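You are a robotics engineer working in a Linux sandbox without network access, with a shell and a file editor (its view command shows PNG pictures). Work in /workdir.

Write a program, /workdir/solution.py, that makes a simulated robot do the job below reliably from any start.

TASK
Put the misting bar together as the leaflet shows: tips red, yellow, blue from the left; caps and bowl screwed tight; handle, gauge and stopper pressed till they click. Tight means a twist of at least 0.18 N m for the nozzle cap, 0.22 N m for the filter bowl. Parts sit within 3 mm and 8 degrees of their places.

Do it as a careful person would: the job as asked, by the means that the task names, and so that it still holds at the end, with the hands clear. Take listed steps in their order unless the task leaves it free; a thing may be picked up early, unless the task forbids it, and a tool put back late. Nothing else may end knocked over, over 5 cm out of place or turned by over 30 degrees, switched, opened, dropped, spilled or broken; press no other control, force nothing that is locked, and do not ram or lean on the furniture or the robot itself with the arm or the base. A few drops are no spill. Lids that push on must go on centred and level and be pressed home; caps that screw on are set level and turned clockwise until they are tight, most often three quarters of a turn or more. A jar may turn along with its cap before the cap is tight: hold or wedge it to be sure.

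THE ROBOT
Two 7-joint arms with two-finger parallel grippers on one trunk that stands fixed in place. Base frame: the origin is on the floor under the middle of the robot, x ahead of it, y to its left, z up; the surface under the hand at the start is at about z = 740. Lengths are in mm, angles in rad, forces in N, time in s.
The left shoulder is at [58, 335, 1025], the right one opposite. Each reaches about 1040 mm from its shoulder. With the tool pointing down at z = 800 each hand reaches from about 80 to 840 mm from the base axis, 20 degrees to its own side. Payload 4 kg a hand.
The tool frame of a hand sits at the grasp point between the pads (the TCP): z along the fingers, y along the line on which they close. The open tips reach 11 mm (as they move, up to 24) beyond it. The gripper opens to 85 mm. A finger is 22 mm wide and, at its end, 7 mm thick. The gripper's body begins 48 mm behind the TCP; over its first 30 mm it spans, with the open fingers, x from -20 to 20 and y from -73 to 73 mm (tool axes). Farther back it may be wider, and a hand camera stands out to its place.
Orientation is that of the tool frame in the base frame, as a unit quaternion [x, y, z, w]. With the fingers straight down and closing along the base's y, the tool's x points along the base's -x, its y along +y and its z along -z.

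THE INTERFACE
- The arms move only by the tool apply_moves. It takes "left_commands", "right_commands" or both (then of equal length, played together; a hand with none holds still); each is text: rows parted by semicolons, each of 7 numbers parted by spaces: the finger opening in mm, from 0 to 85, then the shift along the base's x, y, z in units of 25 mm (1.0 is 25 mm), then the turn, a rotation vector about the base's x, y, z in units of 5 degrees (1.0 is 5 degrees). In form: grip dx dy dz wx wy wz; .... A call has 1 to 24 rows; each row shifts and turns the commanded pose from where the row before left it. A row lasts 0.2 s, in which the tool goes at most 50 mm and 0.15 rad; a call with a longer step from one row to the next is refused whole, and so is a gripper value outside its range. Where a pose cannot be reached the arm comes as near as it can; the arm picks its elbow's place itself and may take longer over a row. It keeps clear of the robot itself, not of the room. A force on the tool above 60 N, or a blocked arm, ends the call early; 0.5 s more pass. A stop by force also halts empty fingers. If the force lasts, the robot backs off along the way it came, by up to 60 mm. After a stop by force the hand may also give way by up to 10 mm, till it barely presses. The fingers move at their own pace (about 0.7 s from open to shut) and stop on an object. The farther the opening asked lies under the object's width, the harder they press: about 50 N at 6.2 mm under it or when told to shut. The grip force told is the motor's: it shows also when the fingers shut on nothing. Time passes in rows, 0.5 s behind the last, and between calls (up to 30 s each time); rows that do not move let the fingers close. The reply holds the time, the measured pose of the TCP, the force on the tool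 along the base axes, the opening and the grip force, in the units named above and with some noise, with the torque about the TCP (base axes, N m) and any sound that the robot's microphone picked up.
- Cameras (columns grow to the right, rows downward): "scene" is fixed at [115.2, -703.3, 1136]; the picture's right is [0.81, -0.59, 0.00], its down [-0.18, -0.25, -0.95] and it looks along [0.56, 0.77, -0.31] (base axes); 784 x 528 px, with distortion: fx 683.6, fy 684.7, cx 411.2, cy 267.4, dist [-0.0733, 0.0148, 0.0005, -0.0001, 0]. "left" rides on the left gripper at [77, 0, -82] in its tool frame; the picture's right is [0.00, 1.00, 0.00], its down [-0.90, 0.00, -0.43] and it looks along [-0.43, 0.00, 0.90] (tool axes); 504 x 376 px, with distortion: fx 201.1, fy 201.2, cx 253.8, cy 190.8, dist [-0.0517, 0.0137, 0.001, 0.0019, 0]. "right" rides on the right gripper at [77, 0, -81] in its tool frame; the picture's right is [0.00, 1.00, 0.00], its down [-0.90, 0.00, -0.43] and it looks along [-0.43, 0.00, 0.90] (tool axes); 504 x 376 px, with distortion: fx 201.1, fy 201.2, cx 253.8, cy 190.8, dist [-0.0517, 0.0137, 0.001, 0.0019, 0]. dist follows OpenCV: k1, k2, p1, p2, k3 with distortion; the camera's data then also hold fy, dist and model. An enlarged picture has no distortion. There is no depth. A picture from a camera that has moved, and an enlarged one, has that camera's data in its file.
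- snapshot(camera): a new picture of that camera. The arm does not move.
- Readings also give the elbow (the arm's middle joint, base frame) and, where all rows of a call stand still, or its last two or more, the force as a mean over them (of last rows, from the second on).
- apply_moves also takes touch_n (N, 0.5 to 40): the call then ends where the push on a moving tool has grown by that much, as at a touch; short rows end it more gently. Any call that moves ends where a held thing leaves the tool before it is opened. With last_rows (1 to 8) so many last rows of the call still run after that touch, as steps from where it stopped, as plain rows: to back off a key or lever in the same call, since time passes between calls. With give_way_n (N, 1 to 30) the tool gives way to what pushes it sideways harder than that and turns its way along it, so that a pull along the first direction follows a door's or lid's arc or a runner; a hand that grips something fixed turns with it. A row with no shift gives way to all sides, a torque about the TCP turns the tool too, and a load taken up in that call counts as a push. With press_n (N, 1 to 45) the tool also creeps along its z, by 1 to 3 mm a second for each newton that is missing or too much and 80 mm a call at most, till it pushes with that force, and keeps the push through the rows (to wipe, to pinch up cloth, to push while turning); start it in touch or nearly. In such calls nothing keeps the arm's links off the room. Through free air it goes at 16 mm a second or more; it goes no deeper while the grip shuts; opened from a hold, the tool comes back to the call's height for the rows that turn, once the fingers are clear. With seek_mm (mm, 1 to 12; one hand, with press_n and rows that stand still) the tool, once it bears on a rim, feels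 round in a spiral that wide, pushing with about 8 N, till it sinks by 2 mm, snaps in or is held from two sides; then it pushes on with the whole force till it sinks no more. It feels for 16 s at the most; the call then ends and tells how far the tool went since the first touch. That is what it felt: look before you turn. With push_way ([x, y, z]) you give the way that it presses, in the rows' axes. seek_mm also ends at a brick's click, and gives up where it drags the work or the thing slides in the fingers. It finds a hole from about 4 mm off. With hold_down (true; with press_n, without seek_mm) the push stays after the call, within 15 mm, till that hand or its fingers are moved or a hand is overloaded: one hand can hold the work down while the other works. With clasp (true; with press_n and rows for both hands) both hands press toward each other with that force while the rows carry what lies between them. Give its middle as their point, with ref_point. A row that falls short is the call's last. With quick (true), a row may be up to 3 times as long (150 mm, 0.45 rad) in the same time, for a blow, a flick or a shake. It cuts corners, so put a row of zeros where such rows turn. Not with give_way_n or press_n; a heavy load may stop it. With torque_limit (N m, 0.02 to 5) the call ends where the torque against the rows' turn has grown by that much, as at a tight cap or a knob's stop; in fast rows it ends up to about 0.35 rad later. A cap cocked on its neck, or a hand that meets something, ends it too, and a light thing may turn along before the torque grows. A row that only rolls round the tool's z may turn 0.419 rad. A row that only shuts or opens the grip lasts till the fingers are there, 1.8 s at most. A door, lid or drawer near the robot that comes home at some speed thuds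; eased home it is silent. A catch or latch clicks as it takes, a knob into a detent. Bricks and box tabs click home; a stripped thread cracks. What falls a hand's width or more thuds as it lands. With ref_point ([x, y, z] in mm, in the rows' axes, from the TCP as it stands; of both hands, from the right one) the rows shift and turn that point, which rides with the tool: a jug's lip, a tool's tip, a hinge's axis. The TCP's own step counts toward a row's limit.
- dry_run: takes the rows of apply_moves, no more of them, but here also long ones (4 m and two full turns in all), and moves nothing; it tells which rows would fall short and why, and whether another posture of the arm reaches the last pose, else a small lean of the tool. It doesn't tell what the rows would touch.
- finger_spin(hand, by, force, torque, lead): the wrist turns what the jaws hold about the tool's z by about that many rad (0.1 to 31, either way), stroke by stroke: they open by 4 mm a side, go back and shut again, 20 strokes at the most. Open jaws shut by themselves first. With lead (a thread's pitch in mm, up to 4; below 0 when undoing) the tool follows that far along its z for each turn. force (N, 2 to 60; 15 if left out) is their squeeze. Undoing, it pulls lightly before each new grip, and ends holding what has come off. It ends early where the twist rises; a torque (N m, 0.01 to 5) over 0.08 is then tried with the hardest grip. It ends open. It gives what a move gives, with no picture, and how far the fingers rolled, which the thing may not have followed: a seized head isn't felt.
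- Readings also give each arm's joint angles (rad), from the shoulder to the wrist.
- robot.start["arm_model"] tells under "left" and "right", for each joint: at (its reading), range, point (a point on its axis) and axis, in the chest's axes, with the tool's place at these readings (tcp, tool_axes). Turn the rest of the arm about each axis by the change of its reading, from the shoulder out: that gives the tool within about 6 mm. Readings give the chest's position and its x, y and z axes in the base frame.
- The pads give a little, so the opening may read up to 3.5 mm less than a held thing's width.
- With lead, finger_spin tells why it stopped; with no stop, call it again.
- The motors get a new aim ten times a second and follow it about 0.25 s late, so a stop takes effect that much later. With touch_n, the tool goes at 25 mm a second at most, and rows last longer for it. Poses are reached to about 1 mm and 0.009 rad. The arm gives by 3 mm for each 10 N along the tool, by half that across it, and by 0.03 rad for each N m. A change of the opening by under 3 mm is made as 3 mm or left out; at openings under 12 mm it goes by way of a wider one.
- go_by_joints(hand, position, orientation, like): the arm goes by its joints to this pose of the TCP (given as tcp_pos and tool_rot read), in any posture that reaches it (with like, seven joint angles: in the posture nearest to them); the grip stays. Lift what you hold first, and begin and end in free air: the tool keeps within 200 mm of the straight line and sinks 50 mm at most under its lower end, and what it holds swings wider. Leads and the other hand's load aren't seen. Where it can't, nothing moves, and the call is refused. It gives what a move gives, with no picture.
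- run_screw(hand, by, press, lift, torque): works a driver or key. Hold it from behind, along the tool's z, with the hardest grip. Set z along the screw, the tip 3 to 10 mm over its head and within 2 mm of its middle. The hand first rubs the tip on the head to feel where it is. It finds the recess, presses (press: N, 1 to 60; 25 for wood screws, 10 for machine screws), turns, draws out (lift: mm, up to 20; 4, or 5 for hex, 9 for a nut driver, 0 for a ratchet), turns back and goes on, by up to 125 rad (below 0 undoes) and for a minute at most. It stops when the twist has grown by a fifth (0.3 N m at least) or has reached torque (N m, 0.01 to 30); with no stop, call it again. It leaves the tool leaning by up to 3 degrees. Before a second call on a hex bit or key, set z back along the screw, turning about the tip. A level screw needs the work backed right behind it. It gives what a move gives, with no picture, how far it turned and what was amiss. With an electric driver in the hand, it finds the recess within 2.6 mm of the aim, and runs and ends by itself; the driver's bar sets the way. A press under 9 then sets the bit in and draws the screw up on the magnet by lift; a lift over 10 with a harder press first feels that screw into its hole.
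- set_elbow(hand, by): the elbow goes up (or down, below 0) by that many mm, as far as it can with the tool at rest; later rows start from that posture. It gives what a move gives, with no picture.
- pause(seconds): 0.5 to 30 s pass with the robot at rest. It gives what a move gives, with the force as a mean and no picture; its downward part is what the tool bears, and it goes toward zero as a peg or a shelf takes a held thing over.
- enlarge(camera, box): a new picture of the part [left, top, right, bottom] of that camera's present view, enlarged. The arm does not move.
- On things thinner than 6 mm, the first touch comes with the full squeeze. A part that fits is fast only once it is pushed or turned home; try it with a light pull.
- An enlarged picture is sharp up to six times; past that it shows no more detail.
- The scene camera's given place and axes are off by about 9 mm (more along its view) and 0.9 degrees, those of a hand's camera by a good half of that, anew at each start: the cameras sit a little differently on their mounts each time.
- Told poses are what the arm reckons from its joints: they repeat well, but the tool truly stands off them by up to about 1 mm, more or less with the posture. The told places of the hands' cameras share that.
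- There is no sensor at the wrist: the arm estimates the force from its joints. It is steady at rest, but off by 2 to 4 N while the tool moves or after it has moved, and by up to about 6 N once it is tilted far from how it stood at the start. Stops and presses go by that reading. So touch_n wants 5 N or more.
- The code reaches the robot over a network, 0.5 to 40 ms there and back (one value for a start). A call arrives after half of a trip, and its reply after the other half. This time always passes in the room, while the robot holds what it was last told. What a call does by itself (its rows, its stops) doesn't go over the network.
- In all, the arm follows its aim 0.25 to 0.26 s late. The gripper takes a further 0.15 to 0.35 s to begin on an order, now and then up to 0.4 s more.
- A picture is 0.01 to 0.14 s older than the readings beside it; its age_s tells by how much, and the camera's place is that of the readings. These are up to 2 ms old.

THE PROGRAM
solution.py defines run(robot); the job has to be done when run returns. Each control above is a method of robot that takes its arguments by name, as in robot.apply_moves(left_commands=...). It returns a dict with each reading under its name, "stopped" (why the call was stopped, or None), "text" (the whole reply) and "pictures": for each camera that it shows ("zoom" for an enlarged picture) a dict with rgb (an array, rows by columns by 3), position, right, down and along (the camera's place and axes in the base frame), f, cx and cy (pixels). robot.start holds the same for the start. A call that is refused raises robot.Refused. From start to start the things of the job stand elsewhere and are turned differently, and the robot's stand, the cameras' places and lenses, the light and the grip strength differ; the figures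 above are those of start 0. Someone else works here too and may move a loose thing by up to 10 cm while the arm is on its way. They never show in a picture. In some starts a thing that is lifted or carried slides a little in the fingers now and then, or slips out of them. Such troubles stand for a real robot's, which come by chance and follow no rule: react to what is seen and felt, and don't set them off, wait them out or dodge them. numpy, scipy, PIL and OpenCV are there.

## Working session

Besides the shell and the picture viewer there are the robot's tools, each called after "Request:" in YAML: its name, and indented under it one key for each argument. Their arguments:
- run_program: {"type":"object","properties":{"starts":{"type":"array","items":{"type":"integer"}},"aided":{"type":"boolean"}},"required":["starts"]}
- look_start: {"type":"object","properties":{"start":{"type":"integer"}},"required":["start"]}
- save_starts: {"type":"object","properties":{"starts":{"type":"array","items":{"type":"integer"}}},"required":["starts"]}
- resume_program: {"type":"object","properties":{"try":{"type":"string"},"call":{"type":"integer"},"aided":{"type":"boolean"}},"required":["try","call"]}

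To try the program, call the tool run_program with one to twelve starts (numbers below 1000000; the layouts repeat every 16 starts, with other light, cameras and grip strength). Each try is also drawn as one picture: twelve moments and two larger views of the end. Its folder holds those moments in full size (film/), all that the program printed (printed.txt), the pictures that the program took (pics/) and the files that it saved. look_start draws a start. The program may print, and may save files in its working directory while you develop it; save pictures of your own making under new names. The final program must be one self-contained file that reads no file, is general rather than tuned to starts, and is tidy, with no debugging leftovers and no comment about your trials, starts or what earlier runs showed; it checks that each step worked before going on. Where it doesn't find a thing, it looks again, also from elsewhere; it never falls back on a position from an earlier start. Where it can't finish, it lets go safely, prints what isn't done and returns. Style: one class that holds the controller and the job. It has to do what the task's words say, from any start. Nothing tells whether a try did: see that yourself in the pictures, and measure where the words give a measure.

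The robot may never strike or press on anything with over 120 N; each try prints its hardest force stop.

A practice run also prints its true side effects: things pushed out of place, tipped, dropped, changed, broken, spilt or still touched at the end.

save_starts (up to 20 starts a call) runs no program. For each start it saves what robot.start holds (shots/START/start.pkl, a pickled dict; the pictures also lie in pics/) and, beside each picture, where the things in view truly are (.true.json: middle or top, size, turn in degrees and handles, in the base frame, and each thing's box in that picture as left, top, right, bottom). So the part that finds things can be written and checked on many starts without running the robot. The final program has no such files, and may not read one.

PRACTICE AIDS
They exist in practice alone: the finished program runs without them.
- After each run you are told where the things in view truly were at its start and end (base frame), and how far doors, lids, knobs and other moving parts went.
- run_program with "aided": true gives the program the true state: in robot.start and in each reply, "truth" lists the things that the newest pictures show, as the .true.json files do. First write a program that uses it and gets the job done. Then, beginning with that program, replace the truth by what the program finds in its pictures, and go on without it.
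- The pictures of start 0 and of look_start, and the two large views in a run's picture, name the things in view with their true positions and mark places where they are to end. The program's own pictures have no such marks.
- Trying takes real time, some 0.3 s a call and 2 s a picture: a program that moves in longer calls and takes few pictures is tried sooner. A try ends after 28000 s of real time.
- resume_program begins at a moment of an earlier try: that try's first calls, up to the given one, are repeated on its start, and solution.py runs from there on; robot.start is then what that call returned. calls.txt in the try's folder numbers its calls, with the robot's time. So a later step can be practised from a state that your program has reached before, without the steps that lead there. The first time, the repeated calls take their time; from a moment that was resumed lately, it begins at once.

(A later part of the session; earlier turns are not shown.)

View /workdir/runs/002_start0/z0.png

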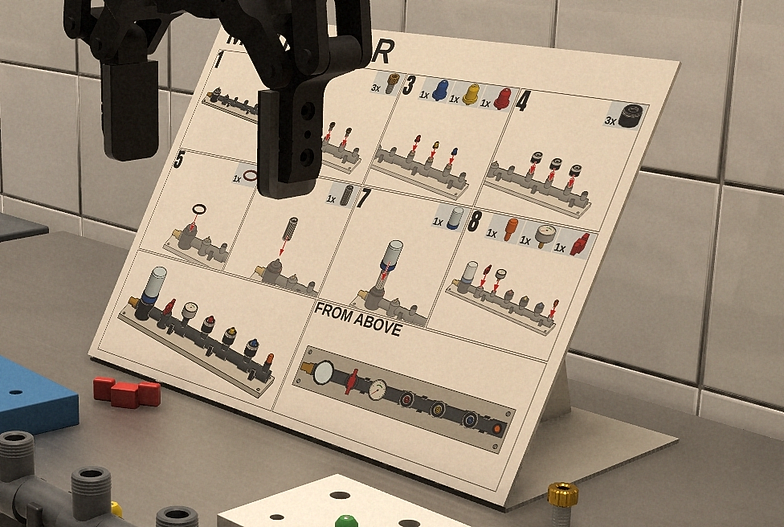

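View /workdir/runs/002_start0/z7.png

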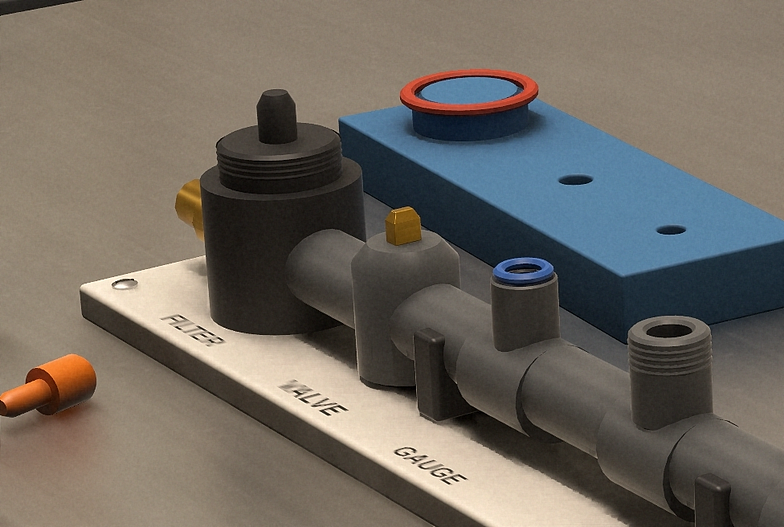

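View /workdir/runs/002_start0/z9.png

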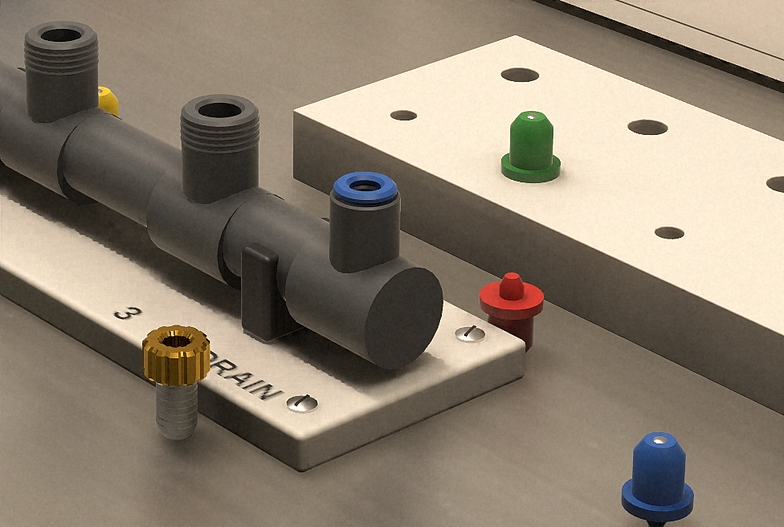

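View /workdir/runs/002_start0/z10.png

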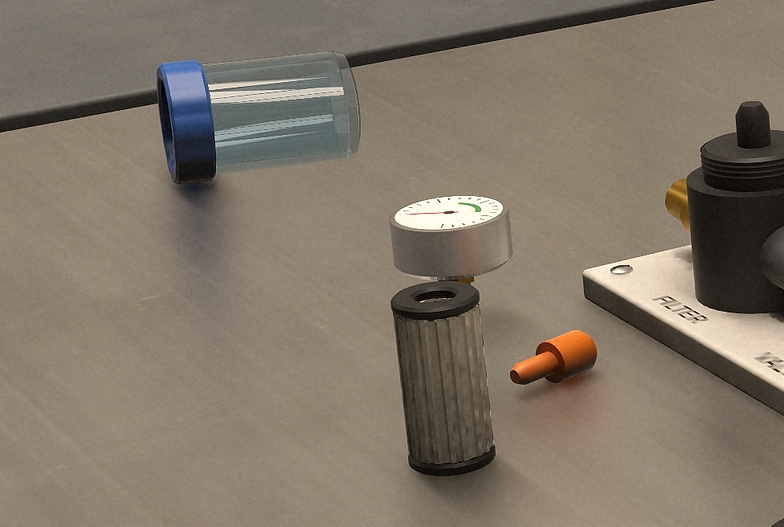

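```bash
cd /workdir; cat > t1.py <<'EOF'
import pickle,json,glob
for s in range(16):
    th={}
    for c in ['scene','left','right']:
        d=json.load(open(f'shots/{s}/pics/000_{c}.true.json'))
        for t in d['things']:
            th[(t['name'],tuple(t['centre']))]=t
    st=pickle.load(open(f'shots/{s}/start.pkl','rb'))
    print('START',s,st['left_tcp_pos'],st['right_tcp_pos'],st['pictures']['scene']['position'],st['pictures']['scene']['along'], st['chest position'])
    for k in sorted(th):
        t=th[k]
        print('   %-18s'%t['name'],[int(v) for v in t['centre']],int(t['yaw']),t['tilt'],[int(v) for v in t['foot_top_z']], {a:b for a,b in t.items() if a not in('name','centre','yaw','tilt','foot_top_z','size','box')} or '')
EOF
python3 t1.py
```

```text
START 0 [418.9, 190.3, 1104.3] [489.5, -234.8, 1031.7] [ 115.2 -703.3 1136. ] [ 0.5575  0.7695 -0.3116] [-0.1, 0.2, 1024.8]
   blue spray tip     [611, -242, 752] -110 0 [740, 764] 
   drain stopper      [495, 272, 747] -161 90 [740, 755] 
   filter bowl        [499, 581, 764] 80 91 [738, 790] 
   filter cartridge   [441, 227, 769] 106 0 [740, 798] 
   green spray tip    [699, -103, 770] -88 0 [758, 782] 
   nozzle cap         [434, -225, 752] 179 0 [740, 765] 
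   nozzle cap         [485, 52, 752] -56 0 [740, 765] 
   nozzle cap         [667, -343, 752] -79 0 [740, 765] 
   nozzle strainer    [383, -138, 754] -40 0 [740, 768] 
   nozzle strainer    [543, -130, 754] -3 0 [740, 768] 
   nozzle strainer    [856, -126, 754] 141 0 [740, 768] 
   pressure gauge     [493, 350, 761] -75 0 [740, 782] 
   red spray tip      [645, -151, 752] -160 180 [740, 764] 
   sealing ring       [706, 384, 776] -93 0 [774, 778] 
   valve handle       [786, 223, 749] -148 0 [740, 759] 
   yellow spray tip   [615, 6, 764] -42 0 [752, 776] 
START 1 [442.1, 125.8, 1101.1] [461.5, -289.0, 1088.0] [ 561.7 -573.3 1646.2] [ 0.1143  0.5108 -0.8521] [0.1, -0.1, 1024.8]
   blue spray tip     [798, -373, 752] -105 0 [740, 764] 
   drain stopper      [936, -91, 747] 58 90 [740, 755] 
   filter bowl        [764, 351, 764] 25 91 [738, 790] 
   filter cartridge   [500, 196, 769] -177 0 [740, 798] 
   nozzle cap         [536, -403, 752] -51 0 [740, 765] 
   nozzle cap         [624, -338, 752] 11 0 [740, 765] 
   nozzle cap         [879, 4, 752] 9 0 [740, 765] 
   nozzle strainer    [731, -88, 754] 29 0 [740, 768] 
   nozzle strainer    [827, 187, 754] 110 0 [740, 768] 
   nozzle strainer    [828, -26, 754] 21 0 [740, 768] 
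   pressure gauge     [486, 454, 761] -167 0 [740, 782] 
   red spray tip      [659, -288, 748] 106 102 [735, 761] 
   sealing ring       [722, 216, 776] -72 0 [774, 778] 
   valve handle       [543, -72, 749] -132 0 [740, 759] 
   yellow spray tip   [753, -136, 752] 116 0 [740, 764] 
START 2 [376.2, 11.1, 1028.9] [468.0, -417.7, 1104.5] [  12.7 -745.2 1410.2] [ 0.5868  0.545  -0.5989] [0.1, 0.0, 1024.7]
   blue spray tip     [665, -525, 752] 88 0 [740, 764] 
   drain stopper      [701, -238, 747] 136 90 [740, 755] 
   filter bowl        [541, 242, 764] 55 91 [738, 790] 
   filter cartridge   [493, 52, 769] 114 0 [740, 798] 
   green spray tip    [632, -347, 770] -99 0 [758, 782] 
   nozzle cap         [468, -199, 752] -59 0 [740, 765] 
   nozzle cap         [537, -427, 752] 3 0 [740, 765] 
   nozzle cap         [735, -506, 752] -162 0 [740, 765] 
   nozzle strainer    [440, -307, 754] -132 0 [740, 768] 
   nozzle strainer    [457, -539, 754] -168 0 [740, 768] 
   nozzle strainer    [772, -212, 754] 126 0 [740, 768] 
   pressure gauge     [662, -91, 761] 170 0 [740, 782] 
   red spray tip      [760, -424, 748] 82 102 [735, 761] 
   sealing ring       [754, 4, 776] -91 0 [774, 778] 
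   valve handle       [648, -186, 749] 172 0 [740, 759] 
   yellow spray tip   [765, -341, 752] -142 0 [740, 764] 
START 3 [493.4, 227.0, 1060.0] [418.0, -191.8, 1078.6] [ 407.6 -674.9 1484.7] [ 0.1918  0.7062 -0.6815] [0.0, -0.0, 1024.8]
   blue spray tip     [808, -315, 752] 54 0 [740, 764] 
   drain stopper      [701, 70, 747] 29 90 [740, 755] 
   filter bowl        [488, 331, 764] 71 91 [738, 790] 
   filter cartridge   [563, 254, 769] 30 0 [740, 798] 
   gauge holder       [756, 212, 758] -92 0 [740, 776] 
   nozzle cap         [481, 53, 752] -99 0 [740, 765] 
   nozzle cap         [536, -246, 752] -161 0 [740, 765] 
   nozzle cap         [846, -151, 752] -127 0 [740, 765] 
   nozzle strainer    [489, -144, 754] -41 0 [740, 768] 
   nozzle strainer    [571, -329, 754] -48 0 [740, 768] 
   nozzle strainer    [751, -10, 754] -52 0 [740, 768] 
   pressure gauge     [768, 46, 761] 86 0 [740, 782] 
   red spray tip      [596, -268, 748] -163 102 [735, 761] 
   sealing ring       [758, 280, 776] -92 0 [774, 778] 
   valve handle       [524, 163, 749] 58 0 [740, 759] 
   yellow spray tip   [719, -51, 752] -169 0 [740, 764] 
START 4 [461.7, 286.8, 1078.0] [446.6, -109.0, 1110.9] [ 360.7 -811.3 1394.7] [ 0.1783  0.8062 -0.5641] [0.0, 0.1, 1024.7]
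   blue spray tip     [639, -360, 752] -102 0 [740, 764] 
   drain stopper      [442, 159, 747] 7 90 [740, 755] 
   filter bowl        [757, 406, 764] 146 91 [738, 790] 
   filter cartridge   [520, 304, 769] 76 0 [740, 798] 
   gauge holder       [644, 247, 758] -84 0 [740, 776] 
   nozzle cap         [289, -178, 752] 88 0 [740, 765] 
   nozzle cap         [350, -113, 752] -35 0 [740, 765] 
   nozzle cap         [459, -63, 752] -82 0 [740, 765] 
   nozzle strainer    [483, -174, 754] -33 0 [740, 768] 
   nozzle strainer    [489, 84, 753] 162 37 [736, 771] 
   nozzle strainer    [730, 170, 754] 150 0 [740, 768] 
   pressure gauge     [438, 64, 761] -161 0 [740, 782] 
   red spray tip      [690, -325, 752] -16 0 [740, 764] 
   sealing ring       [637, 314, 776] -84 0 [774, 778] 
   valve handle       [719, 304, 749] 10 0 [740, 759] 
   yellow spray tip   [764, -120, 752] -172 0 [740, 764] 
START 5 [490.3, 236.0, 1024.3] [421.0, -184.4, 1108.1] [ 202.6 -854.1 1805.9] [ 0.319   0.6221 -0.715 ] [0.0, -0.1, 1024.9]
   blue spray tip     [856, -215, 752] -146 0 [740, 764] 
   drain stopper      [809, 62, 747] -129 90 [740, 755] 
   filter bowl        [375, 186, 764] -141 91 [738, 790] 
   filter cartridge   [471, 333, 769] 22 0 [740, 798] 
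   gauge holder       [710, 211, 758] -106 0 [740, 776] 
   nozzle cap         [566, -348, 752] -146 0 [740, 765] 
   nozzle cap         [624, -328, 752] 109 0 [740, 765] 
   nozzle cap         [771, -384, 752] 64 0 [740, 765] 
   nozzle strainer    [493, 14, 754] -77 0 [740, 768] 
   nozzle strainer    [674, -273, 754] 127 0 [740, 768] 
   nozzle strainer    [828, -152, 754] 24 0 [740, 768] 
   pressure gauge     [491, 136, 761] 152 0 [740, 782] 
   red spray tip      [693, -197, 752] 124 0 [740, 764] 
   sealing ring       [729, 277, 776] -106 0 [774, 778] 
   valve handle       [553, 352, 749] 127 0 [740, 759] 
   yellow spray tip   [682, -63, 752] 93 0 [740, 764] 
START 6 [453.1, 77.6, 1033.1] [471.9, -269.4, 1047.0] [ 176.3  954.7 1778.4] [ 0.3136 -0.6491 -0.693 ] [-0.0, -0.0, 1024.8]
   blue spray tip     [793, -398, 752] 96 0 [740, 764] 
   drain stopper      [663, 325, 747] 3 90 [740, 755] 
   filter bowl        [614, 480, 764] -99 91 [738, 790] 
   filter cartridge   [404, 76, 769] 162 0 [740, 798] 
   gauge holder       [712, 187, 758] -78 0 [740, 776] 
   nozzle cap         [544, -245, 752] 76 0 [740, 765] 
   nozzle cap         [556, -348, 752] -101 0 [740, 765] 
   nozzle cap         [712, -429, 752] 112 0 [740, 765] 
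   nozzle strainer    [534, -104, 754] 20 0 [740, 768] 
   nozzle strainer    [739, -324, 754] -126 0 [740, 768] 
   nozzle strainer    [760, 35, 754] 78 0 [740, 768] 
   pressure gauge     [533, 284, 761] 121 0 [740, 782] 
   red spray tip      [804, -251, 770] -78 0 [758, 782] 
   sealing ring       [697, 253, 776] -78 0 [774, 778] 
   valve handle       [459, -90, 749] 145 0 [740, 759] 
   yellow spray tip   [666, -193, 764] -99 0 [752, 776] 
START 7 [451.5, 89.0, 1074.2] [432.2, -328.6, 1070.9] [ 441.1 -129.  1831.2] [ 0.1123  0.0087 -0.9936] [0.1, -0.2, 1024.8]
   blue spray tip     [582, -401, 752] -90 0 [740, 764] 
   drain stopper      [506, -252, 747] 156 90 [740, 755] 
   filter bowl        [429, 53, 764] 23 91 [738, 790] 
   filter cartridge   [369, 254, 769] 44 0 [740, 798] 
   gauge holder       [709, 80, 758] -85 0 [740, 776] 
   nozzle cap         [380, -364, 752] 37 0 [740, 765] 
   nozzle cap         [496, -353, 752] 122 0 [740, 765] 
   nozzle cap         [671, -490, 752] -44 0 [740, 765] 
   nozzle strainer    [481, -168, 754] 133 0 [740, 768] 
   nozzle strainer    [652, -160, 754] -41 0 [740, 768] 
   nozzle strainer    [776, -134, 754] 10 0 [740, 768] 
   pressure gauge     [792, -26, 761] 121 0 [740, 782] 
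   red spray tip      [677, -322, 752] -8 0 [740, 764] 
   sealing ring       [703, 148, 776] -85 0 [774, 778] 
   valve handle       [563, 259, 749] 55 0 [740, 759] 
   yellow spray tip   [760, -178, 752] -115 0 [740, 764] 
START 8 [447.1, 107.4, 1066.8] [398.2, -231.2, 1113.5] [ 327.9  952.6 1650.5] [ 0.2002 -0.7457 -0.6355] [0.1, -0.0, 1024.9]
   blue spray tip     [621, -363, 748] 145 102 [735, 761] 
   drain stopper      [475, 158, 747] -38 90 [740, 755] 
   filter bowl        [368, 254, 764] 166 91 [738, 790] 
   filter cartridge   [787, 121, 769] -111 0 [740, 798] 
   gauge holder       [706, 219, 758] -92 0 [740, 776] 
   nozzle cap         [490, -443, 752] -3 0 [740, 765] 
   nozzle cap         [621, -416, 752] -7 0 [740, 765] 
   nozzle cap         [679, -55, 752] 165 0 [740, 765] 
   nozzle strainer    [471, -58, 754] 88 0 [740, 768] 
   nozzle strainer    [487, -7, 754] 158 0 [740, 768] 
   nozzle strainer    [795, -321, 754] -151 0 [740, 768] 
   pressure gauge     [434, 20, 761] -118 0 [740, 782] 
   red spray tip      [564, -290, 752] 76 0 [740, 764] 
   sealing ring       [709, 287, 776] -92 0 [774, 778] 
   valve handle       [693, 66, 749] 135 0 [740, 759] 
   yellow spray tip   [620, -130, 750] 122 42 [734, 767] 
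START 9 [418.6, 190.3, 1069.4] [423.6, -179.1, 1083.7] [ 603.7 -577.5 1505.1] [ 0.0448  0.6886 -0.7238] [0.2, 0.1, 1024.9]
   blue spray tip     [756, -168, 752] 51 0 [740, 764] 
   drain stopper      [517, 163, 747] -1 90 [740, 755] 
   filter bowl        [484, 366, 764] 154 91 [738, 790] 
   filter cartridge   [457, 190, 769] -111 0 [740, 798] 
   nozzle cap         [701, -185, 752] 47 0 [740, 765] 
   nozzle cap         [723, -273, 752] -94 0 [740, 765] 
   nozzle cap         [729, 96, 752] -53 0 [740, 765] 
   nozzle strainer    [557, -22, 754] 96 0 [740, 768] 
   nozzle strainer    [618, -104, 754] 28 0 [740, 768] 
   nozzle strainer    [870, 191, 754] -128 0 [740, 768] 
   pressure gauge     [653, 385, 761] -152 0 [740, 782] 
   red spray tip      [736, -99, 764] -147 0 [752, 776] 
   sealing ring       [749, 393, 776] -69 0 [774, 778] 
   valve handle       [827, 121, 749] -159 0 [740, 759] 
   yellow spray tip   [818, 99, 752] 104 0 [740, 764] 
START 10 [464.8, 281.6, 1048.9] [452.5, -85.2, 1029.1] [ 267.7 -441.2 1504.3] [ 0.4035  0.5724 -0.7139] [-0.0, -0.1, 1024.8]
   blue spray tip     [608, -99, 752] 154 0 [740, 764] 
   drain stopper      [563, 518, 747] 39 90 [740, 755] 
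   filter bowl        [544, 634, 764] 76 91 [738, 790] 
   filter cartridge   [356, 408, 769] -158 0 [740, 798] 
   gauge holder       [716, 462, 758] -92 0 [740, 776] 
   nozzle cap         [520, 141, 752] -107 0 [740, 765] 
   nozzle cap         [662, -192, 752] 8 0 [740, 765] 
   nozzle cap         [739, 204, 752] 8 0 [740, 765] 
   nozzle strainer    [502, 2, 754] 9 0 [740, 768] 
   nozzle strainer    [776, 273, 754] -163 0 [740, 768] 
   nozzle strainer    [943, -35, 754] 30 0 [740, 768] 
   pressure gauge     [467, 514, 761] 121 0 [740, 782] 
   red spray tip      [698, -8, 752] 47 0 [740, 764] 
   sealing ring       [719, 530, 776] -92 0 [774, 778] 
   valve handle       [465, 307, 749] -83 0 [740, 759] 
   yellow spray tip   [721, 130, 752] -109 0 [740, 764] 
START 11 [413.3, 353.5, 1081.1] [375.1, -27.3, 1020.6] [ 431.3 -531.9 1516.2] [ 0.1145  0.6724 -0.7313] [-0.1, 0.1, 1024.8]
   blue spray tip     [791, -157, 752] -68 0 [740, 764] 
   drain stopper      [769, 382, 747] -169 90 [740, 755] 
   filter bowl        [520, 508, 764] 13 91 [738, 790] 
   filter cartridge   [397, 324, 769] 134 0 [740, 798] 
   green spray tip    [658, -60, 770] -97 0 [758, 782] 
   nozzle cap         [475, -171, 752] 126 0 [740, 765] 
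   nozzle cap         [486, 65, 752] 105 0 [740, 765] 
   nozzle cap         [699, 123, 752] 99 0 [740, 765] 
   nozzle strainer    [438, 59, 754] 137 0 [740, 768] 
   nozzle strainer    [538, -241, 754] 14 0 [740, 768] 
   nozzle strainer    [611, -244, 754] -130 0 [740, 768] 
   pressure gauge     [458, 129, 761] 162 0 [740, 782] 
   red spray tip      [736, -144, 752] -159 0 [740, 764] 
   sealing ring       [684, 400, 776] -84 0 [774, 778] 
   valve handle       [476, 284, 749] -168 0 [740, 759] 
   yellow spray tip   [651, 34, 752] -155 0 [740, 764] 
START 12 [450.1, 96.4, 1032.5] [534.4, -434.3, 1041.9] [ 350.   758.8 1474.9] [ 0.2545 -0.7415 -0.6208] [-0.0, 0.1, 1024.7]
   blue spray tip     [642, -422, 752] -170 0 [740, 764] 
   drain stopper      [526, 207, 747] -102 90 [740, 755] 
   filter bowl        [832, 261, 764] 127 91 [738, 790] 
   filter cartridge   [748, 430, 769] 35 0 [740, 798] 
   green spray tip    [707, -280, 770] -99 0 [758, 782] 
   nozzle cap         [428, -199, 752] 157 0 [740, 765] 
   nozzle cap         [515, -495, 752] -154 0 [740, 765] 
   nozzle cap         [724, -530, 752] 42 0 [740, 765] 
   nozzle strainer    [376, -383, 754] -78 0 [740, 768] 
   nozzle strainer    [550, -239, 754] -137 0 [740, 768] 
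   nozzle strainer    [851, -208, 754] -47 0 [740, 768] 
   pressure gauge     [501, -3, 761] -163 0 [740, 782] 
   red spray tip      [600, -338, 752] -108 0 [740, 764] 
   sealing ring       [829, 117, 776] -97 0 [774, 778] 
   valve handle       [754, 165, 749] -177 0 [740, 759] 
   yellow spray tip   [677, -71, 764] -37 0 [752, 776] 
START 13 [471.2, 272.9, 1072.4] [434.9, -149.4, 1109.8] [ 507.5 -635.7 1386. ] [ 0.2256  0.7542 -0.6167] [-0.0, 0.0, 1024.8]
   blue spray tip     [765, -194, 770] -86 0 [758, 782] 
   drain stopper      [770, 178, 747] -28 90 [740, 755] 
   filter bowl        [647, 423, 764] 62 91 [738, 790] 
   filter cartridge   [548, 182, 769] -151 0 [740, 798] 
   gauge holder       [745, 355, 758] -83 0 [740, 776] 
   nozzle cap         [522, -86, 752] -118 0 [740, 765] 
   nozzle cap         [535, -214, 752] -37 0 [740, 765] 
   nozzle cap         [812, 72, 752] -18 0 [740, 765] 
   nozzle strainer    [688, -289, 754] 143 0 [740, 768] 
   nozzle strainer    [695, -124, 754] -125 0 [740, 768] 
   nozzle strainer    [1017, -78, 754] -43 0 [740, 768] 
   pressure gauge     [562, 495, 761] -95 0 [740, 782] 
   red spray tip      [634, -79, 764] -51 0 [752, 776] 
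   sealing ring       [737, 423, 776] -83 0 [774, 778] 
   valve handle       [588, -61, 749] 177 0 [740, 759] 
   yellow spray tip   [741, 76, 752] 55 0 [740, 764] 
START 14 [443.9, 313.9, 1089.7] [372.8, -49.7, 1084.3] [ 477.3 -526.5 1551.6] [ 0.0542  0.669  -0.7413] [-0.3, 0.0, 1024.8]
   blue spray tip     [701, -228, 752] 19 0 [740, 764] 
   drain stopper      [598, 446, 747] -28 90 [740, 755] 
   filter bowl        [431, 324, 764] 157 91 [738, 790] 
   filter cartridge   [644, 216, 769] -93 0 [740, 798] 
   green spray tip    [661, 5, 770] -88 0 [758, 782] 
   nozzle cap         [487, -154, 752] 51 0 [740, 765] 
   nozzle cap         [691, 167, 752] 168 0 [740, 765] 
   nozzle cap         [782, -34, 752] 114 0 [740, 765] 
   nozzle strainer    [378, 12, 754] -35 0 [740, 768] 
   nozzle strainer    [431, 93, 754] 159 0 [740, 768] 
   nozzle strainer    [500, -205, 754] 1 0 [740, 768] 
   pressure gauge     [667, 537, 761] -90 0 [740, 782] 
   red spray tip      [813, -119, 748] 81 102 [733, 763] 
   sealing ring       [694, 438, 776] -75 0 [774, 778] 
   valve handle       [759, 219, 749] 123 0 [740, 759] 
   yellow spray tip   [746, 41, 752] 14 0 [740, 764] 
START 15 [450.2, 94.9, 1044.9] [481.9, -327.9, 1076.1] [   79.7 -1101.5  1625.8] [ 0.424   0.6766 -0.6021] [0.1, -0.1, 1024.9]
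   blue spray tip     [799, -448, 748] 39 102 [735, 761] 
   drain stopper      [778, -20, 747] -169 90 [738, 756] 
   filter bowl        [664, 301, 764] -29 91 [738, 790] 
   filter cartridge   [442, 21, 769] 32 0 [740, 798] 
   green spray tip    [681, -330, 770] -104 0 [758, 782] 
   nozzle cap         [380, -305, 752] -30 0 [740, 765] 
   nozzle cap         [411, -512, 752] -81 0 [740, 765] 
   nozzle cap         [575, -559, 752] 79 0 [740, 765] 
   nozzle strainer    [421, -216, 754] -16 0 [740, 768] 
   nozzle strainer    [689, -502, 754] -9 0 [740, 768] 
   nozzle strainer    [860, -189, 754] -164 0 [740, 768] 
   pressure gauge     [695, -180, 761] 91 0 [740, 782] 
   red spray tip      [634, -384, 752] -161 20 [736, 767] 
   sealing ring       [814, 153, 776] -82 0 [774, 778] 
   valve handle       [678, 190, 749] 60 0 [740, 759] 
   yellow spray tip   [774, -200, 752] 140 0 [740, 764] 
```

```bash
cd /workdir; ls shots/0/pics; cat > mont.py <<'EOF'
import sys
from PIL import Image
def mont(files,out,cols=2,scale=1.0):
    ims=[Image.open(f).convert('RGB') if isinstance(f,str) else Image.fromarray(f) for f in files]
    w=max(i.width for i in ims);h=max(i.height for i in ims)
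    rows=(len(ims)+cols-1)//cols
    M=Image.new('RGB',(w*cols,h*rows))
    for k,i in enumerate(ims): M.paste(i,((k%cols)*w,(k//cols)*h))
    if scale!=1: M=M.resize((int(M.width*scale),int(M.height*scale)),Image.LANCZOS)
    M.save(out)
if __name__=='__main__':
    mont(sys.argv[4:],sys.argv[1],int(sys.argv[2]),float(sys.argv[3]))
EOF
mkdir -p v; python3 mont.py v/a.png 2 1 shots/{1,2,3,4}/pics/000_scene.png;python3 mont.py v/b.png 2 1 shots/{5,6,7,8}/pics/000_scene.png;python3 mont.py v/c.png 2 1 shots/{9,10,11,12}/pics/000_scene.png; python3 mont.py v/d.png 2 1 shots/{13,14,15,0}/pics/000_scene.png
```

```text
000_left.json
000_left.png
000_left.true.json
000_right.json
000_right.png
000_right.true.json
000_scene.json
000_scene.png
000_scene.true.json
```

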